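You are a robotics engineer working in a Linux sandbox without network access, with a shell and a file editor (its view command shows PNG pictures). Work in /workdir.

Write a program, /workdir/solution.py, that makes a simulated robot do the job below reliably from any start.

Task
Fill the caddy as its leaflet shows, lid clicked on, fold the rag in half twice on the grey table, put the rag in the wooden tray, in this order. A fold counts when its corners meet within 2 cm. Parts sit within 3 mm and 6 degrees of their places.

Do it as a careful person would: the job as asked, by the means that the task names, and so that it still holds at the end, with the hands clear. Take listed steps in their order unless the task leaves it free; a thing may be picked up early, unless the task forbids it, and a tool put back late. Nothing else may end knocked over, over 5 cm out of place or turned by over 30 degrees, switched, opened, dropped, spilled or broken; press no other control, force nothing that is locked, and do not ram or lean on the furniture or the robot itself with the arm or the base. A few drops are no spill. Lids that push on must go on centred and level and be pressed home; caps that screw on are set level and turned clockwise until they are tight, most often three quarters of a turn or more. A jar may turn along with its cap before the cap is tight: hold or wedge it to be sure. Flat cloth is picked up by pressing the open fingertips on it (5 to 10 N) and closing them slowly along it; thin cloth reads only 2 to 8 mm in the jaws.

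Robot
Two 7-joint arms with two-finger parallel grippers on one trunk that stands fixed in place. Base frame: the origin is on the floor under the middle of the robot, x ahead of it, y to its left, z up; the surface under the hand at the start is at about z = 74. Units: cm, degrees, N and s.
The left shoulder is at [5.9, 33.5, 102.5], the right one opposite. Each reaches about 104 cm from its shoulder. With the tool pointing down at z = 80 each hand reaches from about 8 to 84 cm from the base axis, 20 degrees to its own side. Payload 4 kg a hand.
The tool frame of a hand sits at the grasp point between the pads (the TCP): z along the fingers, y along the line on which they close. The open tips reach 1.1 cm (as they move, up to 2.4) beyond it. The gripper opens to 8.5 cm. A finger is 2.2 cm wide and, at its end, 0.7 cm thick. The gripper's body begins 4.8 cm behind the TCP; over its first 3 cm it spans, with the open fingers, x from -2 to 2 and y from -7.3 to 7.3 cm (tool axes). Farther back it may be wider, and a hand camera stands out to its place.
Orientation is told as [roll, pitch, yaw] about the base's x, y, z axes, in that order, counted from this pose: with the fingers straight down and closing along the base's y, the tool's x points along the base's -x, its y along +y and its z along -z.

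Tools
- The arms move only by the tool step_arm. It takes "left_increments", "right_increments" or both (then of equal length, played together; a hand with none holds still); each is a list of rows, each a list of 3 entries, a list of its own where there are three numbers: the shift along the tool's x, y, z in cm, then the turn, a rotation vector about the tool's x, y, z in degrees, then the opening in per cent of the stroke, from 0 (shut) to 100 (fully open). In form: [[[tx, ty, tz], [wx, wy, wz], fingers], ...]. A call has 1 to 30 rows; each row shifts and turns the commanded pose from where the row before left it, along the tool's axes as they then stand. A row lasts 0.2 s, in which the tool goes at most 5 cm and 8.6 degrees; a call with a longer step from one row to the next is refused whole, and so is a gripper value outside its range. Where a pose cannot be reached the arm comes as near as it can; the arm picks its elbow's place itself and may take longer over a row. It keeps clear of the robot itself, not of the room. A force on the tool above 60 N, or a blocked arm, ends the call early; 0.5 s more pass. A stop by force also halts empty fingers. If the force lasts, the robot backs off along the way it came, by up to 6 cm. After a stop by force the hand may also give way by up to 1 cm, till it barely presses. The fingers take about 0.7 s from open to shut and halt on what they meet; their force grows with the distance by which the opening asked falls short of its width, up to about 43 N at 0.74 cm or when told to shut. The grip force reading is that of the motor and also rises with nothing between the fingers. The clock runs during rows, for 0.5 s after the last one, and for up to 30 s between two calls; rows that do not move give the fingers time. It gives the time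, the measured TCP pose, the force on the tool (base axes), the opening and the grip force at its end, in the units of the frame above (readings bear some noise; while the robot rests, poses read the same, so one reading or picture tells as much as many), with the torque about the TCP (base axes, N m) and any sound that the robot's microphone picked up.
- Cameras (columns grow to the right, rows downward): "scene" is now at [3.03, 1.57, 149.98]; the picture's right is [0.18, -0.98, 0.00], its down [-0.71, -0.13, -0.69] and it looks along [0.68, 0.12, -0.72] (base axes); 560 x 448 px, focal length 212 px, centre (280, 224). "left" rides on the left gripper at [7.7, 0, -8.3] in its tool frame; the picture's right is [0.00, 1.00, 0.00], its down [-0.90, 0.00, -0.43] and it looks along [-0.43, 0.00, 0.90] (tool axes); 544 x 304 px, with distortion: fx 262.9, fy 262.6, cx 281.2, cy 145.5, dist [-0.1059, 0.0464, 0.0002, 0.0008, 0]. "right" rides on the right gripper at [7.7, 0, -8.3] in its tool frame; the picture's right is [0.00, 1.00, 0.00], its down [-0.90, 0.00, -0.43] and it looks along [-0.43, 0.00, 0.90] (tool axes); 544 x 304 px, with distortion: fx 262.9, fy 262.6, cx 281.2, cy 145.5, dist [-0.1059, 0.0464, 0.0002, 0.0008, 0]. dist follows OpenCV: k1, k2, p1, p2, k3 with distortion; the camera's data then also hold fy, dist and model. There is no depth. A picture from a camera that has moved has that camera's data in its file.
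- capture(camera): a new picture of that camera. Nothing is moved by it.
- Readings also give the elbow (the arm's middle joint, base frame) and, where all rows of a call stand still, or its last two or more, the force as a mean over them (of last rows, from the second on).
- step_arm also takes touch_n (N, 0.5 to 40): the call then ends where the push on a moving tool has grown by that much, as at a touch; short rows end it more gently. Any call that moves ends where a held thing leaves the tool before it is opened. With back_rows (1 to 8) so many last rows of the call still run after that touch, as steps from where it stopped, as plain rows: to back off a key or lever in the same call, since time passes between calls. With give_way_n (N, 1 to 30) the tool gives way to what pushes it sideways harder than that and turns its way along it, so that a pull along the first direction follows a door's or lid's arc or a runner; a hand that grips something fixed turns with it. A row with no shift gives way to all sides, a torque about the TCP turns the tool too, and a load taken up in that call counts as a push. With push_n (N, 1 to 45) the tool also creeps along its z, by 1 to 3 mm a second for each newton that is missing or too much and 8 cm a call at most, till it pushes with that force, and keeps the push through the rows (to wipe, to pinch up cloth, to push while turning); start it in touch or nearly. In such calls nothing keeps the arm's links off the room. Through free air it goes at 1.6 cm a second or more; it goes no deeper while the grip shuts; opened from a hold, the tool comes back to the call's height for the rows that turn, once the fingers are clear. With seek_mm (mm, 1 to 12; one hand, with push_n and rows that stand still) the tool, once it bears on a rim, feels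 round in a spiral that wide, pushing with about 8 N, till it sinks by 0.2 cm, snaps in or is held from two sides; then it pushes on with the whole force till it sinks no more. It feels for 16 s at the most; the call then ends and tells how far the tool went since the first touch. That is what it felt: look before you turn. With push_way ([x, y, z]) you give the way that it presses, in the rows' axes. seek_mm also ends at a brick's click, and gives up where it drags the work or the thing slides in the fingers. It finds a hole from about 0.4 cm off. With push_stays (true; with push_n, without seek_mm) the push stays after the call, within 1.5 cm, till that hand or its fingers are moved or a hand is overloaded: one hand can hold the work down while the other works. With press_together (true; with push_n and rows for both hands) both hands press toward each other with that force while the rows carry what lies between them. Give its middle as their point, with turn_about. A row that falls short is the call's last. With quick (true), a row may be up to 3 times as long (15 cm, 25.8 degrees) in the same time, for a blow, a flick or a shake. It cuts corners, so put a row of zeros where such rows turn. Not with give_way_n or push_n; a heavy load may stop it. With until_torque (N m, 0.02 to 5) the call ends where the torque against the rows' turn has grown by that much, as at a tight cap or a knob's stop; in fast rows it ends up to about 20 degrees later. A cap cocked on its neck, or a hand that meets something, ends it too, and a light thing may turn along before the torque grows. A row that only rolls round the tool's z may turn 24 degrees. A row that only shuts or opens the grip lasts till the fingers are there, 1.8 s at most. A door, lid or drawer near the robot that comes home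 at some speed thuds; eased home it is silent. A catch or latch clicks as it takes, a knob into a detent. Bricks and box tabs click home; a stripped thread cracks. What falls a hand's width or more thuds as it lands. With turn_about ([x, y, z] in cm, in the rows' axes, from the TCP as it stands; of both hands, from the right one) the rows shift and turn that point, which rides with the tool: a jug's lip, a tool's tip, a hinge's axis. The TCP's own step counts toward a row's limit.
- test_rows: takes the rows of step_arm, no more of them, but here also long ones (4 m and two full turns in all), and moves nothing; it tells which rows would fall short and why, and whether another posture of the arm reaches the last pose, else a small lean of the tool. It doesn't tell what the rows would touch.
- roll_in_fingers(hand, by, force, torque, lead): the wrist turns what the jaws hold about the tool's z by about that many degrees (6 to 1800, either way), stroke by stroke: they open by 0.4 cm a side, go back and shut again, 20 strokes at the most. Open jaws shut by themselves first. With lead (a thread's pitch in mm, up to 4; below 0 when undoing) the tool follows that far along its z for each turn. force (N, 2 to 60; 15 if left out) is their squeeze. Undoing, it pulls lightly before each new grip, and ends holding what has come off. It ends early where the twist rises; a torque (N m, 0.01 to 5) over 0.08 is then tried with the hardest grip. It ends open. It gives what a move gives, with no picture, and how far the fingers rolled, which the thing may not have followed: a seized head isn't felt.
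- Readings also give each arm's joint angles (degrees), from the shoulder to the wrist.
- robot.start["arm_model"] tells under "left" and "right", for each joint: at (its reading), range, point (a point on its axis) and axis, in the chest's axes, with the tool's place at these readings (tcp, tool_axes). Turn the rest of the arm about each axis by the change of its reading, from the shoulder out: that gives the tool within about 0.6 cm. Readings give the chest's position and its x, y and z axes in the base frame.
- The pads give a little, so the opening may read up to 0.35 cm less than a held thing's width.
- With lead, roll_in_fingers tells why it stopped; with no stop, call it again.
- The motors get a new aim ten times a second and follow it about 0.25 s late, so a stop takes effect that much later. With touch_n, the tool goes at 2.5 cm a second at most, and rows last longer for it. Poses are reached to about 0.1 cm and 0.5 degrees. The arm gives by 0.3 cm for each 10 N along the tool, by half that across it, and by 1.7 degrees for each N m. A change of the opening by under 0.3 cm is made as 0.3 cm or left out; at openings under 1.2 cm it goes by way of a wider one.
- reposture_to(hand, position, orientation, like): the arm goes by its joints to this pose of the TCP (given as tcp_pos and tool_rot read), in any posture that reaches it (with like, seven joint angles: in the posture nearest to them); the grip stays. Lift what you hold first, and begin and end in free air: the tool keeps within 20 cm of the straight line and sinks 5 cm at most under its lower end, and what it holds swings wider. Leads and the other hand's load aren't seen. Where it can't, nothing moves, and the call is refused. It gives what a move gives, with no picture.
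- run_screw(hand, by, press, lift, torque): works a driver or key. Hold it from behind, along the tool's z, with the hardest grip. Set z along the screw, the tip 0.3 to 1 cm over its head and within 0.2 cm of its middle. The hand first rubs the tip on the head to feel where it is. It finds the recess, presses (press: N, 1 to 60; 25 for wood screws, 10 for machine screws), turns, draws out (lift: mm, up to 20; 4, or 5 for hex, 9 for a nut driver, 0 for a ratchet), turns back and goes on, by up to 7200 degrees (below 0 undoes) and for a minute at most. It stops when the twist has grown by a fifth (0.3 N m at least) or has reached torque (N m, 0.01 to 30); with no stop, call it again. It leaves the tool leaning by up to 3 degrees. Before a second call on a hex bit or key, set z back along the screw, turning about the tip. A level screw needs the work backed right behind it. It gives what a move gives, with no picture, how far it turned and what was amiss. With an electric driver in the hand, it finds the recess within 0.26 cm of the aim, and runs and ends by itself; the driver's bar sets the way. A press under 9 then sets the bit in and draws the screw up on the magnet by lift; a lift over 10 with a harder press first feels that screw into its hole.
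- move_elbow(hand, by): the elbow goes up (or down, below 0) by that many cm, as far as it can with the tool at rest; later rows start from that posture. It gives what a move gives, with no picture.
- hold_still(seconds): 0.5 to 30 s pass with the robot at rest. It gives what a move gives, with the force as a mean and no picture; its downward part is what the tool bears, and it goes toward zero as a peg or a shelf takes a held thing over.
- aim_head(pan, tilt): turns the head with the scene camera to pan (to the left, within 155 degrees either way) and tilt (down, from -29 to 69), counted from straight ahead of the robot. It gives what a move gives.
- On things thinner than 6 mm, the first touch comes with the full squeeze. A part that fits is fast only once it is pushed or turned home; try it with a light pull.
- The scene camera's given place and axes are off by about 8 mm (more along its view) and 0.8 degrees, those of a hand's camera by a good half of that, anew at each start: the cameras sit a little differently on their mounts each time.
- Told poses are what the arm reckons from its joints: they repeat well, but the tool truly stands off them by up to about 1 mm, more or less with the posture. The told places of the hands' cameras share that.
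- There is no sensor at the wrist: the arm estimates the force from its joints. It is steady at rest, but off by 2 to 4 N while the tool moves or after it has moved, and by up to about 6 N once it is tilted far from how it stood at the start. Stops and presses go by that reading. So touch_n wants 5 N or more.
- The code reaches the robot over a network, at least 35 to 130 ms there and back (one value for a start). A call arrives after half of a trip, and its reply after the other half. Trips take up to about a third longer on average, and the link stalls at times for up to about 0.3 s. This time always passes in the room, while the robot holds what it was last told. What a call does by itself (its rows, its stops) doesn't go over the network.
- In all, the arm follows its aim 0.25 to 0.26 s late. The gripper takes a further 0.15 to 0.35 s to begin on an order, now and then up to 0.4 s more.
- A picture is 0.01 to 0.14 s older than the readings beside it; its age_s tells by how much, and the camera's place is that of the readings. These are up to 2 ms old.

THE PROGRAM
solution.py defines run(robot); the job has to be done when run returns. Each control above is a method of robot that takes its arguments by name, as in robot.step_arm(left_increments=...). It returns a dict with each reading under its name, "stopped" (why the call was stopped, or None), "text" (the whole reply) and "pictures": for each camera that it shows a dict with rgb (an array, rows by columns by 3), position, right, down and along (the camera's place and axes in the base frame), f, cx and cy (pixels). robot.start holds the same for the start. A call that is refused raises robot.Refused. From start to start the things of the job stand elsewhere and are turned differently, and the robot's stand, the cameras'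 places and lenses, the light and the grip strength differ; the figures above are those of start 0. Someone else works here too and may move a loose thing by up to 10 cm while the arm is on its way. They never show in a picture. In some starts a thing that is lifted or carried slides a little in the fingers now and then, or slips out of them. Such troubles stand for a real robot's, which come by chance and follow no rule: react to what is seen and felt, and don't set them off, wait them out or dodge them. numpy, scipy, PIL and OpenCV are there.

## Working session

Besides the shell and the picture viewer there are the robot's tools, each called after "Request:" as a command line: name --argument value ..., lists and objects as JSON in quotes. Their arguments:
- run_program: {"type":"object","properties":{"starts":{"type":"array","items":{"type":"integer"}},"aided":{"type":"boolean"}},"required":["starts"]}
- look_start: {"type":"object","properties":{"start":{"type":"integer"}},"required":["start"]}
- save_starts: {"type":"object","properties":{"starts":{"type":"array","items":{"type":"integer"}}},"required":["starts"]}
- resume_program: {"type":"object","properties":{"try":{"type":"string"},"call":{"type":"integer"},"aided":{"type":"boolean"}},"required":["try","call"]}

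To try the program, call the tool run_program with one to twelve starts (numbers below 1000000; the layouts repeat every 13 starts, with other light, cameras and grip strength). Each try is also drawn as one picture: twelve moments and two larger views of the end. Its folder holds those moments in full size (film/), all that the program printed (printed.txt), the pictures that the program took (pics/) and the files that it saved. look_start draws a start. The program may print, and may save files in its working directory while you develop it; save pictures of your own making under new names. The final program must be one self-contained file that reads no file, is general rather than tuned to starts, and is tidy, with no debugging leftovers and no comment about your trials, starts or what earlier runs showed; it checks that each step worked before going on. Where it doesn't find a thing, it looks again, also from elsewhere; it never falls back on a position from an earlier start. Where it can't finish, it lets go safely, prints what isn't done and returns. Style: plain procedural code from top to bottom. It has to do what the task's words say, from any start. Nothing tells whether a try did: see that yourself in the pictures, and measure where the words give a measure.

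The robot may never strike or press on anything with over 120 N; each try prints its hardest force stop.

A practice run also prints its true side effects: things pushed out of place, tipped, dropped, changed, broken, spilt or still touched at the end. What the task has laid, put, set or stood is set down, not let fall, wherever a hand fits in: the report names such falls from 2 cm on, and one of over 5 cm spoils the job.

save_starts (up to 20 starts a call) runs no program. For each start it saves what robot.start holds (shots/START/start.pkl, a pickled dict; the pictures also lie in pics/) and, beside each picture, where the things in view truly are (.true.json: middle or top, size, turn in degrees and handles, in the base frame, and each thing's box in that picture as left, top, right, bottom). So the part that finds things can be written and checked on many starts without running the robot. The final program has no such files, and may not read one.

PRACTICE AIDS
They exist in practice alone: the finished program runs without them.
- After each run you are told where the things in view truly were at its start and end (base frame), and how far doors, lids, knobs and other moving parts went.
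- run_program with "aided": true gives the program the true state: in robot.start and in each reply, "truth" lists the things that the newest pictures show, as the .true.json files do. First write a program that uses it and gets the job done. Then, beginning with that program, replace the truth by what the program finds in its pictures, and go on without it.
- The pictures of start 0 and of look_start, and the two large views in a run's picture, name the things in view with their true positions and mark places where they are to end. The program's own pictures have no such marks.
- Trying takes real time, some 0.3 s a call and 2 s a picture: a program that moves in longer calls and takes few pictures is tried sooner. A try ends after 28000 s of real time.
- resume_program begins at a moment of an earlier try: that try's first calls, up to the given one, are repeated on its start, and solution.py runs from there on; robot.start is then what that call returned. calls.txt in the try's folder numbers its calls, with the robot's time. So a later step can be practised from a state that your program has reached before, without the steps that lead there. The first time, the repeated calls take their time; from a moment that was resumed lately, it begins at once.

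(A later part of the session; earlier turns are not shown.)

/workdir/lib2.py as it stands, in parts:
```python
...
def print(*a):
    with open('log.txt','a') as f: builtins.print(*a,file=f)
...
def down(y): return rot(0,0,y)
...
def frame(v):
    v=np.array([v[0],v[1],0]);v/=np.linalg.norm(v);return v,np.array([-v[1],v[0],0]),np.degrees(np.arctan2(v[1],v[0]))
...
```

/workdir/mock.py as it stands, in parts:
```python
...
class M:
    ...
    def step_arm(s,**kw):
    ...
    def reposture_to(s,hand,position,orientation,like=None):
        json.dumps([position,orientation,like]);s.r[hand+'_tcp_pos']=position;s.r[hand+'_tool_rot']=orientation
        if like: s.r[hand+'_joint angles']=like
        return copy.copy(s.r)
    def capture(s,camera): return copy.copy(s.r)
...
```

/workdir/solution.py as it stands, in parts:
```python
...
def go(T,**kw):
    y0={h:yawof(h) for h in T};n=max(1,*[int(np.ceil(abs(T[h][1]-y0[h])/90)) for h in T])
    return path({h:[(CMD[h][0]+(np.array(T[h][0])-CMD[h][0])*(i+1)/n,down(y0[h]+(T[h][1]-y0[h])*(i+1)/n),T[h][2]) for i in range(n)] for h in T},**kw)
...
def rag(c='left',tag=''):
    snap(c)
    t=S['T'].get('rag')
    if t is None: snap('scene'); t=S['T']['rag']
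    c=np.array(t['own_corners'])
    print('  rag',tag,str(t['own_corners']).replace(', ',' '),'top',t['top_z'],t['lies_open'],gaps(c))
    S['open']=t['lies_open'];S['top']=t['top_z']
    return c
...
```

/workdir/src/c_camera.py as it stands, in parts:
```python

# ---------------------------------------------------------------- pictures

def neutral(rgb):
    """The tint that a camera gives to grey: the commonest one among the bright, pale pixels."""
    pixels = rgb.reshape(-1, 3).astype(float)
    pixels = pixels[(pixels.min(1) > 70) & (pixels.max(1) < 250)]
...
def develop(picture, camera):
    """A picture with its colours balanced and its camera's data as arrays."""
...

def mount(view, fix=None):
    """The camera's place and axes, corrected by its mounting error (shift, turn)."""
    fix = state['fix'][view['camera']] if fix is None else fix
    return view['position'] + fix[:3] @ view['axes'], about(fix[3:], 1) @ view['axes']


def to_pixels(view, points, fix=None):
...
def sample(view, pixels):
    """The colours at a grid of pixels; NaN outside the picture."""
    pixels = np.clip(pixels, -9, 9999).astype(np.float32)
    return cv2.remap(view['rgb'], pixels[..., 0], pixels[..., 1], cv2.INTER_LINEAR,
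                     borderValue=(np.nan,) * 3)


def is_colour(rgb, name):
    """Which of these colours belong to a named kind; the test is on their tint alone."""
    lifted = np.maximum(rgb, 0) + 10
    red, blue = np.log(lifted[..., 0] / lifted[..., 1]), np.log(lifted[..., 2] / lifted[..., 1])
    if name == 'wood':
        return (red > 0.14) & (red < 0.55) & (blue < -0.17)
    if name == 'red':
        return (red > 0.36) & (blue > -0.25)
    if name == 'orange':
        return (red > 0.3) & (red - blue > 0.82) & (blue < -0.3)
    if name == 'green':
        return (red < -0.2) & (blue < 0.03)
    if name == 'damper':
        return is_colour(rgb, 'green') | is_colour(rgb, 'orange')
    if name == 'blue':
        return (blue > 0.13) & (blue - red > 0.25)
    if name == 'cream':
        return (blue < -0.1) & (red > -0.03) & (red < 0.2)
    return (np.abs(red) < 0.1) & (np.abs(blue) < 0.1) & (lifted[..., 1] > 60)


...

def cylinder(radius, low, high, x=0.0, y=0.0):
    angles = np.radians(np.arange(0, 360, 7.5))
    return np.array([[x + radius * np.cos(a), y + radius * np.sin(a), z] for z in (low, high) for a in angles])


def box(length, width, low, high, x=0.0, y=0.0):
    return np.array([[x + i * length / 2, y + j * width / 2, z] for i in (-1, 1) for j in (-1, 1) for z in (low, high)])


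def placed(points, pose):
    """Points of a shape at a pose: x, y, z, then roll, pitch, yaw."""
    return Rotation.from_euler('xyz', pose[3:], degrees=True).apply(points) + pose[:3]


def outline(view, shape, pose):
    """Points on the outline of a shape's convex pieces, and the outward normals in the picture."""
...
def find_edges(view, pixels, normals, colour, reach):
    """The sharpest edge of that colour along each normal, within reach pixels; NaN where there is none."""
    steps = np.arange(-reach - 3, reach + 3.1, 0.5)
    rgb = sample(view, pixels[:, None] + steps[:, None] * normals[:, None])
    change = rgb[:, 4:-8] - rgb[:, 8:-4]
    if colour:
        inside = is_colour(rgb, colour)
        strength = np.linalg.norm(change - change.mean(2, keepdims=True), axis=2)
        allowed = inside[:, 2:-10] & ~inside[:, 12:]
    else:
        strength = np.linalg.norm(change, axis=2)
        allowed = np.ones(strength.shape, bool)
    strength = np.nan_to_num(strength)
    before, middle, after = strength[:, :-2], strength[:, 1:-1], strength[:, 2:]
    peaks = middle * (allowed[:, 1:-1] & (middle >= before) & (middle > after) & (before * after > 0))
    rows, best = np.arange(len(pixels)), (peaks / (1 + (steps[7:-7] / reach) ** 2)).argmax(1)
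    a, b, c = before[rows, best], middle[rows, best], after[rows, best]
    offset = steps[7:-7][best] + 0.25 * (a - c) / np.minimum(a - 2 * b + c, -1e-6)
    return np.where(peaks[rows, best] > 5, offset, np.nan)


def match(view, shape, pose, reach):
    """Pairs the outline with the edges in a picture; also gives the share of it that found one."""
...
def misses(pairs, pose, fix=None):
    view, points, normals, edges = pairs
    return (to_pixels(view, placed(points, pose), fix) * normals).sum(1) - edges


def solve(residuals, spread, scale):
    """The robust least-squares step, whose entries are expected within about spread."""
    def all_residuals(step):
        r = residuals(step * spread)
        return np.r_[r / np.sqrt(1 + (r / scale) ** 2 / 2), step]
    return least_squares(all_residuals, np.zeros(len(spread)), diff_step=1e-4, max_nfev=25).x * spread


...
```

```bash
cd /workdir && cat > src/a_head.py <<'EOF'
"""Fill the paste caddy, fold the rag in half twice and lay it in the wooden tray.

The right hand's camera measures the things by fitting their outlines to its pictures.
Lengths are in cm and angles in degrees, in the robot's base frame.
"""
import cv2
import numpy as np
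from scipy.optimize import least_squares
from scipy.spatial.transform import Rotation

X, Y, Z = np.eye(3)
HANDS = ('left', 'right')
TABLE = 74.0
SHOULDER = {'left': np.array([5.9, 33.5, 102.5]), 'right': np.array([5.9, -33.5, 102.5])}
WRIST = 30.9                            # from the TCP back to the wrist's centre
STROKE = 8.52                           # the jaws' widest opening
SHUT_TIPS = np.array([0, 0, 2.42])      # the shut fingertips, in tool axes
CAMERA = np.array([7.7, 0, -8.3])       # a hand's camera, in tool axes

state = {}


class Trouble(Exception):
    """A step cannot be finished."""


def about(axis, angle):
    return Rotation.from_rotvec(np.asarray(axis, float) * np.radians(angle)).as_matrix()


def unit(v):
    return v / np.linalg.norm(v)


def flat(p):
    """The point on the table under p."""
    return np.array([p[0], p[1], TABLE])


def bearing(v):
    return np.degrees(np.arctan2(v[1], v[0]))


def wrap(angle):
    return (angle + 180) % 360 - 180


EOF
cat > src/b_motion.py <<'EOF'
# ---------------------------------------------------------------- moving the arms

def pointing(yaw, pitch=0.0):
    """Tool axes with the fingers down; a pitch above 0 points them toward the camera's side."""
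    return about(Z, yaw) @ about(Y, pitch) @ np.diag([-1.0, 1, -1])


def tool(hand):
    """The TCP's place and axes."""
    turn = Rotation.from_euler('xyz', state['reply'][hand + '_tool_rot'], degrees=True)
    return np.array(state['reply'][hand + '_tcp_pos'], float), turn.as_matrix() @ pointing(0)


def width(hand):
    return state['reply'][hand + '_width']


def tip_length(opening):
    """How far the fingertips reach beyond the TCP at that opening."""
    return np.interp(opening, [0, 1.73, 3.44, 5.12, 6.84, STROKE], [2.42, 2.44, 2.33, 2.08, 1.68, 1.09])


def easy_yaw(hand, position):
    """The yaw that leaves the wrist's last joint in the middle of its range."""
    return 180 + bearing(position - SHOULDER[hand])


def attitude(hand, position, axes):
    """The tool's lean, as a rotation vector, and its yaw, counted within the wrist's range."""
    lean = np.degrees(np.cross(-Z, axes[:, 2]) / np.sinc(np.arccos(np.clip(-axes[2, 2], -1, 1)) / np.pi))
    yaw, middle = bearing(about(lean, -1) @ axes[:, 1]) - 90, easy_yaw(hand, position)
    return np.r_[lean, middle + wrap(yaw - middle)]


def stretch(hand, position, axes):
    """The distance from the shoulder to the wrist's centre."""
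    return np.linalg.norm(position - WRIST * axes[:, 2] - SHOULDER[hand])


def within_reach(hand, point, axes, offset=SHUT_TIPS):
    """The tool pose that has a point at this offset, leaned about that point as far as the arm needs."""
    for _ in range(120):
        length = stretch(hand, point - axes @ offset, axes)
        if 25.5 <= length <= 69:
            break
        to_point = axes @ (offset + WRIST * Z)
        axes = about(unit(np.cross(to_point, point - SHOULDER[hand])), 0.5 if length > 69 else -0.5) @ axes
    return point - axes @ offset, axes


def percent(opening):
    return float(np.clip(opening / STROKE * 100, 0, 100))


def play(rows, **options):
    """Plays each hand's rows; tells whether a touch, where one was asked for, ended them."""
    for first in range(0, len(next(iter(rows.values()))), 30):
        batch = {hand + '_increments': rows[hand][first:first + 30] for hand in rows}
        reply = state['reply'] = state['robot'].step_arm(**batch, **options)
        state['snapped'] = state['snapped'] or 'heard: snap' in reply['text']
        note_call(rows, options)  #dbg
        if reply['stopped'] and 'touch_n' in options and 'left the tool' not in reply['stopped']:
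            return True
        if reply['stopped'] or 'out of reach' in reply['text']:
            raise Trouble(reply['stopped'] or 'a pose is out of reach')
    return False


def move(paths, step=4.5, **options):
    """Leads each hand through its list of (position, axes, opening), the hands in step."""
    rows = {hand: [] for hand in paths}
    now = {hand: tool(hand) for hand in paths}
    for goals in zip(*paths.values()):
        legs = [[np.r_[p[0], attitude(hand, *p[:2])] for p in (now[hand], goal)] for hand, goal in zip(paths, goals)]
        count = 1 + int(max(max(np.linalg.norm((b - a)[:3]) / step,
                                (np.linalg.norm((b - a)[3:6]) + abs(b[6] - a[6])) / 8.4) for a, b in legs))
        for hand, goal, leg in zip(paths, goals, legs):
            state['opening'][hand] = goal[2]
            for between in np.linspace(*leg, count + 1)[1:]:
                position, axes = now[hand]
                now[hand] = between[:3], about(between[3:6], 1) @ pointing(between[6])
                turn = Rotation.from_matrix(axes.T @ now[hand][1]).as_rotvec(degrees=True)
                rows[hand].append([(axes.T @ (now[hand][0] - position)).tolist(), turn.tolist(), percent(goal[2])])
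    return play(rows, **options)


def shift(hand, by, step=4.5, **options):
    """Moves a hand in a straight line, with its axes and its opening kept."""
    position, axes = tool(hand)
    return move({hand: [(position + by, axes, state['opening'][hand])]}, step, **options)


def jaws(hands, openings, **options):
    """Takes the jaws through these openings, one a row, with the hands at rest."""
    state['opening'].update({hand: openings[-1] for hand in hands})
    play({hand: [[[0, 0, 0], [0, 0, 0], percent(opening)] for opening in openings] for hand in hands}, **options)


def unwind(hand, position, yaw=180):
    """Takes an arm by its joints to a plain posture: elbow up, fingers down."""
    side = 1 if hand == 'left' else -1
    swing, twist = -side * bearing(position - SHOULDER[hand]), side * (easy_yaw(hand, position) - yaw)
    state['reply'] = state['robot'].reposture_to(
        hand=hand, position=[float(p) for p in position], orientation=[0, 0, float(wrap(yaw))],
        like=[float(swing), 15, 0, 100, 0, 65, float(np.clip(twist, -170, 170))])
    if state['reply']['stopped']:
        raise Trouble(state['reply']['stopped'])


def travel(position, axes, opening=None):
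    """Takes the right hand to a pose by a way that passes over the low things."""
    opening = state['opening']['right'] if opening is None else opening
    here, axes_here = tool('right')
    rise = [(here + Z * (TABLE + 12 - here[2]), axes_here, state['opening']['right'])] if here[2] < TABLE + 12 else []
    move({'right': rise + [(position, axes, opening)]})


EOF
python3 - <<'EOF'
s=open('src/c_camera.py').read()
s=s.replace('''def mount(view''','''def capture(camera):
    """A picture taken with the robot at rest."""
    state['robot'].hold_still(seconds=0.5)
    state['reply'] = state['robot'].capture(camera=camera)
    note_picture(camera)  #dbg
    return develop(state['reply']['pictures'][camera], camera)


def mount(view''')
s=s.replace('''def is_colour(rgb''','''def from_above(view, centre, half, height):
    """The picture redrawn on a level grid at that height over the table, and the grid."""
    ticks = np.arange(-half, half, CELL)
    grid = np.stack(np.meshgrid(centre[0] + ticks, centre[1] + ticks, [TABLE + height]), -1)[:, :, 0]
    return sample(view, to_pixels(view, grid)), grid


def is_colour(rgb''')
s=s.replace('''# ---------------------------------------------------------------- pictures
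''','''# ---------------------------------------------------------------- pictures

CELL = 0.2      # the spacing of the grid on which pictures are redrawn from above

''')
s=s.replace('''def cylinder(radius, low, high, x=0.0, y=0.0):
    angles = np.radians(np.arange(0, 360, 7.5))
    return np.array([[x + radius * np.cos(a), y + radius * np.sin(a), z] for z in (low, high) for a in angles])
''','''def turned(profile, x=0.0, y=0.0):
    """The points of a round shape, from its profile of (radius, height)."""
    angles = np.radians(np.arange(0, 360, 7.5))
    return np.array([[x + radius * np.cos(a), y + radius * np.sin(a), z] for radius, z in profile for a in angles])
''')
s=s.replace('''    if colour:
        inside''','''    if colour == 'darker':
        strength = np.maximum(-change[..., 2], 0)
        allowed = np.ones(strength.shape, bool)
    elif colour:
        inside''')
open('src/c_camera.py','w').write(s+'\n\n')
EOF
cat > geo.py <<'EOF'
import pickle,glob,sys
exec(''.join(open('src/'+f).read() for f in ('a_head.py','b_motion.py','c_camera.py','d_find.py')))
np.set_printoptions(precision=2,suppress=True,linewidth=200)
NAMES={'caddy':'paste caddy','jar':'paste jar','lid':'jar lid','damper':'sponge damper','brush':'round brush'}
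def load(run,s):
    state['tint']={};state['fix']={'right':np.zeros(6),'scene':np.zeros(6),'left':np.zeros(6)};V={};state['pose']={}
    for f in sorted(glob.glob(f'runs/{run}_start{s}/snap_*.pkl')):
        p,r=pickle.load(open(f,'rb'));n=f.split('snap_')[1][:-4]
        v=develop(p,'scene' if 'dist' not in p else 'right');v['T']={t['name']:t for t in r.get('truth',[])};v['r']=r;V[n]=v
        if 'fix' in r: state['fix']=r['fix']
    return V
def get(V,tag): return [V[n] for n in V if n.endswith(tag) or n.startswith(tag)][0]
def tpose(t,dz=None): return np.array([*t['centre'][:2],t['centre'][2]-(t['size'][2]/2 if dz is None else dz),0,0,t['yaw']],float)
def big(v,k=4): return cv2.resize(np.clip(v['rgb'][...,::-1],0,255).astype(np.uint8),None,fx=k,fy=k,interpolation=cv2.INTER_CUBIC)
def draw(v,shape,pose,im=None,k=4,col=(0,0,255),edges=0):
    if im is None: im=big(v,k)
    pts,n=outline(v,shape,pose);px=to_pixels(v,placed(pts,pose))
    for q in px: cv2.circle(im,tuple(np.round((q+.5)*k-.5).astype(int).tolist()),1,col,-1)
    if edges:
        o=find_edges(v,px,n,shape['colour'],edges)
        for q in (px+n*o[:,None])[np.isfinite(o)]: cv2.circle(im,tuple(np.round((q+.5)*k-.5).astype(int).tolist()),1,(0,255,0),-1)
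    return im
def crop(im,v,P,w,h,k=4):
    q=to_pixels(v,np.array(P,float))*k;x=int(np.clip(q[0]-w/2,0,im.shape[1]-w));y=int(np.clip(q[1]-h/2,0,im.shape[0]-h));return im[y:y+h,x:x+w]
EOF
cat > src/d_find.py <<'EOF'
# ---------------------------------------------------------------- finding the things

# A shape's origin is the middle of its foot. Its patch is what shows from above:
# colour, length, width (none if it is round) and height over the table.
SHAPES = {
    'caddy': {'pieces': [box(19, 11, 0, 1), turned([(3.25, 1), (3.25, 2.8)], -5, 2),
                         turned([(2.8, 1), (2.8, 2.3)], 5, 2),
                         box(0.8, 3.7, 1, 2.8, -6, -3.4), box(0.8, 3.7, 1, 2.8, 3, -3.4)],
              'colour': 'wood', 'patch': ('wood', 19, 11, 1.2)},
    'rings': {'pieces': [turned([(2.6, 2.8)], -5, 2), turned([(2.2, 2.3)], 5, 2)], 'colour': None},
    'jar': {'pieces': [turned([(2.05, 6)])], 'colour': 'darker', 'patch': ('cream', 4, None, 5.6)},
    'lid': {'pieces': [turned([(2.58, 0.05), (2.58, 1.4)])], 'colour': 'red', 'patch': ('red', 5.2, None, 1)},
    'damper': {'pieces': [turned([(2.08, 0.1), (2.08, 2.3), (1.5, 3)])], 'colour': 'damper',
               'patch': ('orange', 3.5, None, 3)},
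    'brush': {'pieces': [turned([(0.25, -7.45), (0.57, -7.2), (0.7, -6.8), (0.7, 2.5)])[:, ::-1] + 0.7 * Z],
              'colour': 'blue', 'patch': ('blue', 10, 1.4, 1.8)},
}
SLIDE = np.eye(6)[[0, 1]] * 2
SLIDE_AND_TURN = np.vstack([SLIDE, np.eye(6)[5] * 10])


def stencil(length, breadth, yaw):
    """A filter that gives 1 on a patch of that size with none of its colour around it."""
    ticks = np.arange(-int((length / 2 + 4) / CELL), int((length / 2 + 4) / CELL) + 1) * CELL
    along, across, _ = np.moveaxis(np.stack(np.meshgrid(ticks, ticks, [0.0]), -1)[:, :, 0] @ about(Z, yaw), -1, 0)
    if breadth is None:
        beyond = np.hypot(along, across) - length / 2
    else:
        beyond = np.maximum(np.abs(along) - length / 2, np.abs(across) - breadth / 2)
    inside, around = beyond < -0.1, (beyond > 0.4) & (beyond < 1.6)
    return (inside / inside.sum() - around / around.sum()).astype(np.float32)


def spot(views, name, centre, half):
    """The rough place and yaw of a thing's patch, on which two of the pictures agree; or None."""
    colour, length, breadth, height = SHAPES[name]['patch']
    maps = [from_above(view, centre, half + length / 2, height) for view in views]
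    masks = [is_colour(rgb, colour).astype(np.float32) for rgb, _ in maps]
    best, found = 0.4, None
    for yaw in range(0, 180, 5) if breadth else [0]:
        pattern = stencil(length, breadth, yaw)
        scores = [cv2.filter2D(mask, -1, pattern, borderType=cv2.BORDER_REPLICATE) for mask in masks]
        agreed = np.sort(scores, axis=0)[-min(2, len(views))]
        if agreed.max() > best:
            best, found = agreed.max(), np.r_[flat(maps[0][1].reshape(-1, 3)[agreed.argmax()]), 0, 0, yaw]
    state['score'] = best  #dbg
    return found
EOF
cat > g7.py <<'EOF'
from geo import *
import json,time
for s in range(13):
    st=pickle.load(open(f'shots/{s}/start.pkl','rb'));state['tint']={};state['fix']={'right':np.zeros(6)}
    T={t['name']:t for t in json.load(open(f'shots/{s}/pics/000_scene.true.json'))['things']}
    v=develop(st['pictures']['right'],'right');o=f'{s} ';t0=time.time()
    for n,m in NAMES.items():
        if m not in T: continue
        t=tpose(T[m]);px=to_pixels(v,t[:3]+Z*2)
        if not(20<px[0]<520 and 15<px[1]<185): o+=f' {n} -';continue
        p=spot([v],n,np.array(T['rag']['centre'])+[4,-34,0],34)
        if n=='brush': t[:3]-=2.5*about(Z,t[5])[:,0]
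        o+=f" {n} {state['score']:.2f} "+('none' if p is None else f"{np.linalg.norm((p-t)[:2]):.1f}")
    print(o,round(time.time()-t0,1))
EOF
python3 g7.py
```

```text
0  caddy 0.85 0.4 jar - lid - damper - brush 1.00 0.3 0.5
1  caddy 0.91 0.8 jar - lid - damper - brush 0.99 0.7 0.5
2  caddy 0.86 1.2 jar - lid - damper - brush 0.77 0.9 0.5
3  caddy 0.78 0.2 jar - lid - damper - brush 1.00 0.1 0.5
4  caddy 0.92 0.3 jar 1.00 0.2 lid - damper 0.74 0.7 brush 1.00 0.3 0.6
5  caddy 0.63 0.7 jar - lid 1.00 0.9 damper - brush 0.98 1.0 0.5
6  caddy - jar 1.00 0.5 lid - damper 0.99 0.4 brush 0.80 1.3 0.3
7  caddy 0.95 0.4 jar - lid - damper - brush - 0.3
8  caddy 0.71 0.6 jar - lid - damper 0.87 0.2 brush - 0.3
9  caddy 0.81 0.9 jar - lid - damper - brush 0.99 0.9 0.6
10  caddy 0.84 0.2 jar - lid 0.91 0.3 damper - brush 1.00 0.3 0.6
11  caddy 0.98 0.4 jar 0.99 0.4 lid - damper - brush 1.00 0.2 0.6
12  caddy 0.75 0.7 jar 1.00 0.4 lid - damper - brush 1.00 0.5 0.6
```

```bash
cd /workdir && python3 - <<'EOF'
s=open('src/d_find.py').read()
s=s.replace('''        scores = [cv2.filter2D(mask, -1, pattern, borderType=cv2.BORDER_REPLICATE) for mask in masks]
        agreed = np.sort(scores, axis=0)[-min(2, len(views))]
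''','''        scores = [cv2.filter2D(mask, -1, pattern, borderType=cv2.BORDER_REPLICATE) for mask in masks]
        agreed = scores[0] if len(views) == 1 else np.sort([cv2.dilate(s, np.ones((3, 3))) for s in scores], 0)[-2]
''')
s=s.replace('''SLIDE = np.eye(6)[[0, 1]] * 2
SLIDE_AND_TURN = np.vstack([SLIDE, np.eye(6)[5] * 10])
''','''SLIDE, RISE, TURN = np.eye(6)[:2] * 2, np.eye(6)[2:3], np.eye(6)[5:] * 10      # ways in which a fit may move
LOOKOUTS = [(-14, -36, 270), (10, -36, 270), (-2, -48, 270), (-2, -24, 270), (14, -36, 180), (-8, -36, 180)]


def look(target, yaw, distance, pitch=0.0):
    """A picture from that far off, with the target in the part that the fingers leave free."""
    travel(*within_reach('right', target, pointing(yaw, pitch), CAMERA + distance * about(Y, -15.5) @ Z))
    return capture('right')
''')
s+='''

def right_way_round(view, name, rough):
    """A full pose from a patch: the rings tell the caddy's ends apart, the bristles those of the brush."""
    choices = [rough + [0, 0, 0, 0, 0, turn] for turn in (0, 180)]
    if name == 'caddy':
        choices = [fit(view, SHAPES[name], pose, np.vstack([SLIDE, TURN]))[0] for pose in choices]
        return max(choices, key=lambda pose: match(view, SHAPES['rings'], pose, 2)[1])
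    if name == 'brush':
        choices = [np.r_[placed([2.5, 0, 1.15], pose), pose[3:]] for pose in choices]
        tuft = np.array([[[x, y, 0.7] for x in np.linspace(5, 7, 9)] for y in np.linspace(-0.4, 0.4, 5)])
        return max(choices, key=lambda pose: is_colour(
            sample(view, to_pixels(view, tuft @ about(Z, -pose[5]) + pose[:3])), 'cream').mean())
    return rough


def survey(names, views):
    """Finds things on the right half of the table, adding pictures from new places till all are found."""
    missing = list(names)
    for count, (x, y, yaw) in enumerate(LOOKOUTS, 1):
        if len(views) < count:
            views.append(look(state['middle'] + [x, y, 0], yaw, 55))
        for name in list(missing) if count > 1 else []:
            rough = spot(views[:count], name, state['middle'] + [6, -34, 0], 38)
            note('= survey', name, count, round(state['score'], 2))  #dbg
            if rough is not None:
                view = min(views[:count], key=lambda v: np.linalg.norm(to_pixels(v, rough[:3]) - [280, 100]))
                state['pose'][name] = right_way_round(view, name, rough)
                missing.remove(name)
        if not missing:
            return
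    raise Trouble('the ' + ' and the '.join(missing) + ' cannot be found')


def measure(view, name, least=0.5):
    """Renews a thing's pose from a close picture, even if it was moved; tells whether it was seen."""
    known = state['pose'][name]
    ways = np.vstack([SLIDE, TURN]) if name in ('caddy', 'brush') else SLIDE
    for again in (False, True):
        pose = spot([view], name, known, 13) if again else known
        if pose is None:
            return False
        pose = right_way_round(view, name, pose) if again else pose
        if name != 'caddy':
            pose, share = fit(view, SHAPES[name], pose, np.vstack([ways, RISE]))
        if name == 'caddy' or pose[2] < TABLE + 0.6:
            pose, share = fit(view, SHAPES[name], np.r_[flat(pose), pose[3:]], ways)
        note_fit(name, pose, share, again)  #dbg
        if share > least:
            state['pose'][name] = pose if len(ways) > 2 else np.r_[pose[:5], known[5]]
            return True
    return False


def calibrate(far_views):
    """Finds the right camera's mounting error by looking at the caddy from three sides."""
    shape, ways = SHAPES['caddy'], np.vstack([SLIDE, TURN])
    pose, views = state['pose']['caddy'], []
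    for twist, distance in ((90, 25), (0, 21), (-90, 25)):
        views.append(look(pose[:3] + Z, easy_yaw('right', pose[:3]) + twist, distance, 15.5))
    pose, fix = right_way_round(views[0], 'caddy', pose), np.zeros(6)
    for reach in (30, 20, 12, 6, 3, 2):
        state['fix']['right'] = fix
        pairs, shares = zip(*[match(view, shape, pose, reach) for view in views + far_views])
        step = solve(lambda s: np.concatenate([misses(p, pose + s[6:] @ ways, fix + s[:6]) for p in pairs]),
                     np.r_[[0.5] * 6, 1, 1, 1], reach / 2)
        pose, fix = pose + step[6:] @ ways, fix + step[:6]
    note('= calib', fix, np.array(shares), [round(match(v, SHAPES['rings'], pose + [0, 0, 0, 0, 0, t], 2)[1], 2) for v in views for t in (0, 180)])  #dbg
    note_fit('caddy', pose, 0, 'calib')  #dbg
    worked = min(shares[:3]) > 0.35
    state['pose']['caddy'], state['fix']['right'] = pose, fix * worked
    return worked


'''
open('src/d_find.py','w').write(s)
EOF
cat > src/e_caddy.py <<'EOF'
# ---------------------------------------------------------------- filling the caddy

# In the leaflet's order. Heights are over a part's foot; the place is its foot's, in the caddy's axes.
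# The jar's label and the brush's bristles point the leaflet's way when their yaw is the caddy's.
PARTS = {
    'jar': {'width': 5.0, 'opening': 7.5, 'tips': 3.3, 'top': 6.0, 'place': (-5, 2, 1.0)},
    'lid': {'width': 5.2, 'opening': 7.2, 'tips': 0.35, 'top': 1.4, 'place': (-5, 2, 6.1)},
    'damper': {'width': 4.2, 'opening': 6.2, 'tips': 1.6, 'top': 3.4, 'place': (5, 2, 1.0)},
    'brush': {'width': 1.4, 'opening': 3.4, 'tips': -0.1, 'top': 1.4, 'place': (0, -3.4, 1.9)},
}
KEYED = ('jar', 'brush')
HOVER = 12.0


def place_of(name):
    caddy = state['pose']['caddy']
    return np.r_[placed(PARTS[name]['place'], caddy), caddy[3:]]


def obstacles(but):
    """Upright cylinders (x, y, radius, top) round the things and round the leaflet behind the rag."""
    posts = [(state['middle'][0] + x, state['middle'][1] + y, 3, TABLE + top)
             for x, top in ((19, 8), (22, 17), (25, 27), (30, 27)) for y in range(-21, 22, 3)]
    for name in set(state['pose']) - set(but):
        pose = place_of(name) if name in state['seated'] else state['pose'][name]
        if name == 'caddy':
            posts += [(*placed([x, y, 0], pose)[:2], 3, TABLE + 2.8) for x in np.linspace(-7, 7, 5) for y in (-3, 3)]
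        elif name == 'brush':
            posts += [(*placed([x, 0, 0], pose)[:2], 1.8, pose[2] + 1.4) for x in np.linspace(-6, 6, 7)]
        else:
            posts.append((*pose[:2], PARTS[name]['width'] / 2, pose[2] + PARTS[name]['top']))
    return np.array(posts)


def clearance(position, axes, opening, posts):
    """The least gap between the right hand at that pose and the obstacles."""
    tip, side = tip_length(opening), opening / 2
    layers = [(1.1, side, tip), (1.1, side + 0.9, tip), (1.3, side + 1.5, tip - 1.5), (1.5, side + 2.6, tip - 3),
              (2, 3.5, -4.2), (2, 7.3, -4.2), (5, 6, -12), (6, 6, -22)]
    hand = [(x, y, z) for deep, wide, z in layers for x in (-deep, 0, deep) for y in (-wide, wide)]
    hand += [(x, y, -5.3) for x in (5.2, 10.2) for y in (-5.3, -1.8, 1.8, 5.3)]
    points = (position + np.array(hand) @ axes.T)[:, None]
    beside = np.linalg.norm(points[..., :2] - posts[:, :2], axis=2) - posts[:, 2]
    return np.maximum(beside, points[..., 2] - posts[:, 3]).min()


def grasp_pose(name, pose, yaw, pitch):
    """The tool pose that holds a part standing at that pose."""
    axes, part = pointing(yaw, pitch), PARTS[name]
    held_at = pose[:3] + Z * (part['tips'] + 1.1 * abs(axes[2, 0]) + 0.5)
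    return held_at - axes[:, 2] * (tip_length(part['width']) - 0.5), axes


def rate_grasp(name, pose, yaw, pitch, posts):
    """How good a grasp is: room round the hand counts most, then an easy wrist."""
    position, axes = grasp_pose(name, pose, yaw, pitch)
    twist = abs(wrap(yaw - easy_yaw('right', position)))
    lengths = [stretch('right', position + by, axes) for by in (0, 5 * Z, -HOVER * axes[:, 2])]
    if twist > 155 or min(lengths) < 26 or max(lengths) > 70.5:
        return -np.inf
    return min(clearance(position, axes, PARTS[name]['opening'], posts), 1.8) - twist / 400 - abs(pitch) / 40


def choose_grasp(name):
    """The yaw and pitch with which to take a part, and the yaw with which to set it down."""
    pose, place = state['pose'][name], place_of(name)
    under = ['jar'] if name == 'lid' else []
    on_caddy = ['caddy'] + under if np.linalg.norm((pose - place)[:2]) < 2 else []
    here, there = obstacles([name] + on_caddy), obstacles([name, 'caddy'] + under)
    turn = place[5] - pose[5] if name in KEYED else 0
    yaws = pose[5] + np.arange(0, 360, 180 if name == 'brush' else 10)
    options = []
    for pitch in (0, 8, -8, 14, -14, 20, -20, 26, 32):
        taking = [rate_grasp(name, pose, yaw, pitch, here) for yaw in yaws]
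        setting = [rate_grasp(name, place, yaw + turn, pitch, there) for yaw in yaws]
        for i, yaw in enumerate(yaws):
            j = i if name in KEYED else int(np.argmax(setting))
            options.append((taking[i] + setting[j], yaw, pitch, yaws[j] + turn))
    rating, yaw, pitch, last_yaw = max(options)
    note('= plan', name, np.array([rating, yaw % 360, pitch, last_yaw % 360]))  #dbg
    if rating == -np.inf:
        raise Trouble('the ' + name + ' is out of reach')
    return yaw, pitch, last_yaw


def read_label(sides):
    """Renews the jar's yaw from its green label, seen from these sides; tells whether it was seen."""
    jar, angles = state['pose']['jar'], np.arange(360)
    outward = np.stack([np.cos(np.radians(angles)), np.sin(np.radians(angles)), 0 * angles], -1)
    votes, easy = np.zeros(360), easy_yaw('right', jar[:3])
    for side in sides:
        view = look(jar[:3] + 3.5 * Z, easy + np.clip(wrap(side + 180 - easy), -150, 150), 21, -28)
        pose, share = fit(view, SHAPES['jar'], jar, SLIDE, (8, 4, 2))
        note_fit('jar', pose, share, 'label')  #dbg
        if share < 0.5:
            return False
        wall = pose[:3] + 2.5 * outward + np.linspace(2.4, 4.0, 17)[:, None, None] * Z
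        green = np.minimum(is_colour(sample(view, to_pixels(view, wall)), 'green').mean(0) * 3, 1)
        to_camera = (mount(view)[0] - wall[0]) * [1, 1, 0]
        facing = (to_camera * outward).sum(1) / np.linalg.norm(to_camera, axis=1)
        votes += np.maximum(facing - 0.3, 0) * (2 * green - 1)
    on_label = np.clip((59 - np.abs(wrap(angles - angles[:, None] + 90))) / 6 + 0.5, 0, 1)
    jar[5] = (on_label @ votes).argmax()
    note_fit('jar', jar, (on_label @ votes).max(), 'yaw')  #dbg
    return True


def hover_over(name):
    """Brings the open hand over a part, following it if it has been moved; gives the grasp."""
    for _ in range(5):
        known = state['pose'][name].copy()
        yaw, pitch, last_yaw = choose_grasp(name)
        position, axes = grasp_pose(name, known, yaw, pitch)
        travel(position - HOVER * axes[:, 2], axes, PARTS[name]['opening'])
        if not measure(capture('right'), name):
            survey([name], [])
        elif np.linalg.norm((state['pose'][name] - known)[:2]) < 1:
            return yaw + wrap(state['pose'][name][5] - known[5]), pitch, last_yaw
        if name == 'jar':
            read_label(bearing(state['pose'][name][:3] - SHOULDER['right']) + np.array([-105, 105]))
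    raise Trouble('the ' + name + ' cannot be measured')


def take(name, yaw, pitch):
    """Grips a part and lifts it a little; gives its foot in tool axes."""
    part = PARTS[name]
    position, axes = grasp_pose(name, state['pose'][name], yaw, pitch)
    move({'right': [(position - (part['top'] - part['tips'] + 1.5) * axes[:, 2], axes, part['opening'])]})
    for _ in range(2):
        move({'right': [(position, axes, part['opening'])]}, step=0.5, touch_n=8)
        if np.linalg.norm(tool('right')[0] - position) < 0.3:
            break
    else:
        raise Trouble('the fingers met something beside the ' + name)
    jaws(['right'], part['width'] + np.array([0.5, 0, -0.3, -0.9, -0.9, -0.9]))
    if abs(width('right') - part['width']) > 0.45:
        raise Trouble('the jaws missed the ' + name)
    state['taken'] = position, axes
    shift('right', 1.2 * Z, step=0.6)
    return axes.T @ (state['pose'][name][:3] - position)


def carry(name, position, axes, foot):
    """Takes the held part to a place, as low as the things on its way allow."""
    start, start_axes = tool('right')
    posts, reach = obstacles([name]), 7.5 if name == 'brush' else 2.6
    way = np.linspace(np.r_[start, attitude('right', start, start_axes)],
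                      np.r_[position, attitude('right', position, axes)], 25)
    for height in (4.2, 8.6):
        level = TABLE + height - (axes @ foot)[2]
        high = posts[posts[:, 3] > TABLE + height - 0.7]
        gaps = [clearance(np.r_[p[:2], level], about(p[3:6], 1) @ pointing(p[6]), PARTS[name]['width'], posts) for p in way]
        room = np.linalg.norm(way[:, None, :2] - high[:, :2], axis=2) - high[:, 2] - reach
        if min(gaps) > 0.7 and room.min() > 1.5 and name != 'lid':
            break
    grip = state['opening']['right']
    move({'right': [(np.r_[start[:2], max(start[2], min(level, start[2] + 4))], start_axes, grip)]}, step=2)
    move({'right': [(np.r_[0.9 * start[:2] + 0.1 * position[:2], level], start_axes, grip),
                    (np.r_[position[:2], level], axes, grip)]}, step=3)
    if abs(width('right') - PARTS[name]['width']) > 0.6:
        raise Trouble('the ' + name + ' has slipped out')


def line_up(name, foot, last_yaw, pitch):
    """Sees the held part and the caddy in one picture; gives the tool pose that seats the part."""
    caddy_yaw = state['pose']['caddy'][5]
    for _ in range(4):
        caddy = state['pose']['caddy'].copy()
        yaw = last_yaw + (wrap(caddy[5] - caddy_yaw) if name in KEYED else 0)
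        axes, ahead = pointing(yaw, pitch), pointing(yaw)[:, 0]
        front = ((placed(SHAPES['caddy']['pieces'][0], caddy) - caddy[:3]) @ ahead).max()
        carry(name, caddy[:3] + (front - 7.5 - 0.45 * pitch) * ahead, axes, foot)
        view = capture('right')
        position, axes = tool('right')
        guess = np.r_[position + axes @ foot, 0, 0, caddy[5]]
        held, share = fit(view, SHAPES[name], guess, np.eye(6)[:3] * 0.5, (20, 10, 5, 3, 2))
        note_fit(name, held, share, 'held', guess)  #dbg
        if share > 0.3:
            foot = axes.T @ (held[:3] - position)
        if not measure(view, 'caddy', 0.3):
            survey(['caddy'], [])
        elif np.linalg.norm((state['pose']['caddy'] - caddy)[:2]) < 1:
            place = place_of(name)
            axes = pointing(yaw + (wrap(place[5] - caddy[5]) if name in KEYED else 0), pitch)
            return place[:3] - axes @ foot, axes, foot
    raise Trouble('the caddy cannot be measured')


def set_down(name, foot, last_yaw, pitch):
    """Lowers the held part into its place, feeling for it if it bears on a rim, and lets go."""
    grip = state['opening']['right']
    for _ in range(3):
        position, axes, foot = line_up(name, foot, last_yaw, pitch)
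        move({'right': [(np.r_[position[:2], tool('right')[0][2]], axes, grip)]}, step=2)
        move({'right': [(position + 2.3 * Z, axes, grip)]}, step=2)
        move({'right': [(position - 0.8 * Z, axes, grip)]}, step=0.25, touch_n=6)
        note('= touch', name, tool('right')[0] - position, state['reply']['right_wrist_force'], state['snapped'])  #dbg
        if tool('right')[0][2] > position[2] + 0.5:
            jaws(['right'], [grip] * 5, push_n=10, seek_mm=5, push_way=(axes.T @ -Z).tolist())
            note('= SEEK', name, tool('right')[0] - position, state['reply']['text'][-300:])  #dbg
        if tool('right')[0][2] < position[2] + 0.55:
            jaws(['right'], PARTS[name]['width'] + np.array([0, 1.2, 1.2, 1.2]))
            state['taken'], state['pose'][name] = None, place_of(name)
            shift('right', (PARTS[name]['top'] - PARTS[name]['tips'] + 1.5) * Z, step=1.5)
            return
        shift('right', 2 * Z, step=1)
    raise Trouble('the ' + name + ' does not go into its place')


def press_lid():
    """Presses the lid home with the shut fingertips; tells whether it has clicked."""
    top = state['pose']['lid'][:3] + PARTS['lid']['top'] * Z
    position, axes = within_reach('right', top, pointing(attitude('right', *tool('right'))[3]))
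    move({'right': [(position + 2 * Z, axes, 0)] * 4 + [(position + 0.8 * Z, axes, 0)]}, step=1)
    for force in (25, 40):
        jaws(['right'], [0] * 10, push_n=force)
        note('= press', force, tool('right')[0] - position, state['snapped'])  #dbg
        if state['snapped']:
            break
    shift('right', 3 * Z, step=1.5)
    return state['snapped']


def is_in_place(name):
    """Looks at a part that was set down, together with the caddy."""
    position, axes = tool('right')
    travel(grasp_pose(name, place_of(name), 0, 0)[0] - (HOVER + 2) * axes[:, 2], axes, STROKE)
    view = capture('right')
    if not (measure(view, 'caddy', 0.3) and measure(view, name, 0.35)):
        return False
    if name == 'jar' and not read_label(state['pose']['caddy'][5] - 90 + np.array([-45, 45])):
        return False
    error = state['pose'][name] - place_of(name)
    note('= check', name, error[:3], wrap(error[5]).round(1))  #dbg
    turned_right = name not in KEYED or abs(wrap(error[5])) < 3.5
    return np.linalg.norm(error[:2]) < (0.2 if name == 'brush' else 0.45) and abs(error[2]) < 0.7 and turned_right


def put_back():
    """Sets a part that is still in the jaws down where it came from, and lifts the hand clear."""
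    grip = state['opening']['right']
    if state['taken'] and width('right') > grip + 0.3:
        position, axes = state['taken']
        shift('right', 3 * Z, step=1.5)
        move({'right': [(np.r_[position[:2], max(tool('right')[0][2], position[2] + 4)], axes, grip)]}, step=2)
        move({'right': [(position - 0.5 * Z, axes, grip)]}, step=0.4, touch_n=6)
    state['taken'] = None
    jaws(['right'], [max(grip, width('right') + 1.5)] * 4)
    shift('right', -8 * tool('right')[1][:, 2], step=2)


def install(name):
    """Moves a part to its place in the caddy, trying again till it is seen to sit there."""
    for _ in range(6):
        try:
            yaw, pitch, last_yaw = hover_over(name)
            foot = take(name, yaw, pitch)
            set_down(name, foot, last_yaw, pitch)
            clicked = name != 'lid' or press_lid()
            if is_in_place(name) and clicked:
                state['seated'].append(name)
                return
        except Trouble as trouble:
            print('Trying again:', trouble)
            note('!! again', name, trouble)  #dbg
            put_back()
    raise Trouble('the ' + name + ' is not in its place')


def fill_caddy():
    for _ in range(3):
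        views = []
        survey(['caddy'], views)
        if calibrate(views[:2]):
            break
    else:
        raise Trouble('the camera cannot be set by the caddy')
    survey(PARTS, views)
    read_label(bearing(state['pose']['jar'][:3] - SHOULDER['right']) + np.array([-105, 105]))
    for name in PARTS:
        install(name)


EOF
cat > src/y_debug.py <<'EOF'
import builtins, pickle, os
np.set_printoptions(precision=2, suppress=True, linewidth=200)
NAMES={'caddy':'paste caddy','jar':'paste jar','lid':'jar lid','damper':'sponge damper','brush':'round brush'}
DBG={'n':0,'T':{}}
def note(*a):
    with open('log.txt','a') as f: builtins.print(*a,file=f)
def note_call(rows,options):
    r=state['reply'];ex=[l[:140] for l in r['text'].split('\n') if l and not l.startswith(('clock','left_','right_','chest','head pan','left joints','right joints','stops so'))]
    s=f"  t={r['clock']} {options or ''}"
    for h in rows: s+=f" | {h[0]} {r[h+'_tcp_pos']} {r[h+'_tool_rot']} F{r[h+'_wrist_force']} w{r[h+'_width']} J{np.round(r[h+'_joint angles']).astype(int).tolist()}"
    bad=(r['stopped'] and ('touch_n' not in options or 'left the' in r['stopped'])) or 'out of reach' in r['text']
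    note(('!!' if bad else '')+s.replace(', ',' '),r['stopped'] or '',ex or '')
def note_picture(camera):
    import sys
    r=state['reply'];DBG['n']+=1;f=sys._getframe(2);tag=f.f_code.co_name
    if tag=='look': tag=f.f_back.f_code.co_name
    DBG['now']={t['name']:t for t in r.get('truth',[])};DBG['T'].update(DBG['now'])
    pickle.dump((r['pictures'][camera],{**{k:v for k,v in r.items() if k!='pictures'},'fix':dict(state['fix']),'pose':{k:v.copy() for k,v in state['pose'].items()}}),open(f"snap_{DBG['n']:02d}_{tag}.pkl",'wb'))
    note(f"  picture {DBG['n']} {tag}")
def note_fit(name,pose,share,tag,guess=None):
    t=DBG['now'].get(NAMES[name]);e=''
    if t:
        tp=np.array([*t['centre'][:2],t['centre'][2]-t['size'][2]/2,0,0,t['yaw']]);d=pose-tp;R=pointing(attitude('right',*tool('right'))[3])*[1,1,-1]
        e=f"err {R.T@d[:3]} {wrap(d[5]):.1f}"+(f" TILT {t['tilt']}" if t['tilt']>2 and name!='brush' else '')
        if guess is not None: e+=f" slip {R.T@(tp-guess)[:3]}"
    note(f"= fit {DBG['n']} {name} {tag or ''} {share:.2f} {e}")
def note_end():
    T=DBG['T']
    if 'paste caddy' not in T: return
    c=T['paste caddy'];o='= END'
    for n in PARTS:
        t=T.get(NAMES[n])
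        if t: o+=f" {n} {about(Z,-c['yaw'])@(np.array(t['centre'])-c['centre']+[0,0,1.4-t['size'][2]/2])-PARTS[n]['place']}"+(f" {wrap(t['yaw']-c['yaw'])}" if n in KEYED else '')
    note(o)


EOF
cat > src/z_run.py <<'EOF'
# ---------------------------------------------------------------- the job

def rag_mask(view, centre, half):
    """The largest blue patch on the table, redrawn from above, and the grid."""
    rgb, grid = from_above(view, centre, half, 0.1)
    blue = cv2.morphologyEx(is_colour(rgb, 'blue').astype(np.uint8), cv2.MORPH_OPEN, np.ones((3, 3)))
    _, labels = cv2.connectedComponents(blue)
    sizes = np.bincount(labels.ravel(), weights=blue.ravel())
    return (labels == sizes.argmax()) & (blue > 0), grid


def run(robot):
    state.update(robot=robot, reply=robot.start, opening={hand: STROKE for hand in HANDS}, tint={}, pose={},
                 fix={'right': np.zeros(6), 'scene': np.zeros(6)}, seated=[], taken=None, snapped=False)
    note('== start', os.getcwd().split('start')[-1])  #dbg
    try:
        unwind('left', np.array([22.0, 27, 102]))
        unwind('right', np.array([40.0, -42, 108]))
        mask, grid = rag_mask(capture('scene'), [55, 5], 45)
        state['middle'] = flat(grid[mask].mean(0))
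        note('= middle', state['middle'], DBG['T'].get('rag', {}).get('centre'))  #dbg
        fill_caddy()
        look(state['middle'] - [2, 0, 0], 180, 52, 10)
        look(state['middle'] + [21, -8, 13], 315, 34, -25)
    except Trouble as trouble:
        note('!! GAVE UP', trouble)
    capture('scene')
    note_end()  #dbg
EOF
cat > build.py <<'EOF'
import sys,glob,re
final='final' in sys.argv
fs=[f for f in sorted(glob.glob('/workdir/src/*.py')) if not(final and 'debug' in f)]
s=''.join(open(f).read() for f in fs)
if final: s=''.join(l for l in s.splitlines(True) if not l.rstrip().endswith('#dbg'))
open('/workdir/solution.py','w').write(s.rstrip()+'\n');print(len(s.splitlines()),'lines')
EOF
python3 build.py && python3 mock.py 4; cat /tmp/mock_start4/log.txt | cut -c1-200 | head -40
```

```text
824 lines
== start 4
  picture 1 run
= middle [55.68 -0.03 74.  ] [51.4, -1.0, 74.1]
  t=2.7  | r [41.68 -29.03 118.7] [0.0 0.0 -90.0] F[0.0 0.0 0.0] w8.52 J[-14 15 0 100 0 65 14]  
  picture 2 survey
  t=4.2  | r [60.18 -29.08 118.37] [7.0 -0.0 -89.4] F[0.0 0.0 0.0] w8.52 J[-14 15 0 100 0 65 14]  
  picture 3 survey
= survey caddy 2 0.91Traceback (most recent call last):
  File "/workdir/mock.py", line 35, in <module>
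    m=M(int(k));runpy.run_path('/workdir/solution.py')['run'](m);print('mock ok',k,m.r['clock'])
                ~~~~~~~~~~~~~~~~~~~~~~~~~~~~~~~~~~~~~~~~~~~~~^^^
  File "/workdir/solution.py", line 818, in run
    fill_caddy()
    ~~~~~~~~~~^^
  File "/workdir/solution.py", line 750, in fill_caddy
    survey(['caddy'], views)
    ~~~~~~^^^^^^^^^^^^^^^^^^
  File "/workdir/solution.py", line 431, in survey
    state['pose'][name] = right_way_round(view, name, rough)
                          ~~~~~~~~~~~~~~~^^^^^^^^^^^^^^^^^^^
  File "/workdir/solution.py", line 410, in right_way_round
    choices = [fit(view, SHAPES[name], pose, np.vstack([SLIDE, TURN]))[0] for pose in choices]
               ~~~^^^^^^^^^^^^^^^^^^^^^^^^^^^^^^^^^^^^^^^^^^^^^^^^^^^^
  File "/workdir/solution.py", line 345, in fit
    pairs, _ = match(view, shape, pose, reach)
               ~~~~~^^^^^^^^^^^^^^^^^^^^^^^^^^
  File "/workdir/solution.py", line 319, in match
    points, normals = outline(view, shape, pose)
                      ~~~~~~~^^^^^^^^^^^^^^^^^^^
  File "/workdir/solution.py", line 282, in outline
    others = [corners[m][hulls[m]] for m in range(len(hulls)) if m != k and shape['solid']]
                                                                            ~~~~~^^^^^^^^^
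KeyError: 'solid'
```

```bash
cd /workdir && sed -i "s/ if m != k and shape\['solid'\]\]/ if m != k]/" src/c_camera.py && python3 build.py && python3 mock.py 4 11 2>&1 | tail -5; cat /tmp/mock_start4/log.txt | cut -c1-200 | grep -v '^  ' | head -20; python3 -m pyflakes solution.py 2>&1 | head
```

```text
824 lines
Trying again: the jaws missed the jar
Trying again: the jaws missed the jar
Trying again: the jaws missed the jar
Trying again: the jaws missed the jar
mock ok 11 79.3
== start 4
= middle [55.68 -0.03 74.  ] [51.4, -1.0, 74.1]
= survey caddy 2 0.91
= calib [ 0.4   0.73 -2.03  4.36  7.89  3.96] [0.63 0.63 0.63 0.63 0.63] [np.float64(0.64), np.float64(0.47), np.float64(0.64), np.float64(0.47), np.float64(0.64), np.float64(0.47)]
= fit 6 caddy calib 0.00 err [ 5.59 -4.07  0.  ] 1.5
= survey jar 2 0.96
= survey lid 2 0.82
= survey damper 2 0.86
= survey brush 2 1.0
= fit 7 jar label 0.83 err [ 4.22 -4.    0.  ] -166.0
= fit 8 jar label 0.83 err [-5.65  1.35  0.  ] -166.0
= fit 8 jar yaw 0.00 err [-5.82  1.09  0.  ] -89.0
= plan jar [  3.49 177.     0.   192.48]
= fit 9 jar  0.81 err [3.24 4.83 0.  ] -89.0
!! again jar the jaws missed the jar
= plan jar [  3.49 177.     0.   192.48]
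= fit 10 jar  0.81 err [3.24 4.83 0.  ] -89.0
!! again jar the jaws missed the jar
= plan jar [  3.49 177.     0.   192.48]
= fit 11 jar  0.81 err [3.24 4.83 0.  ] -89.0
python3.13: No module named pyflakes
```

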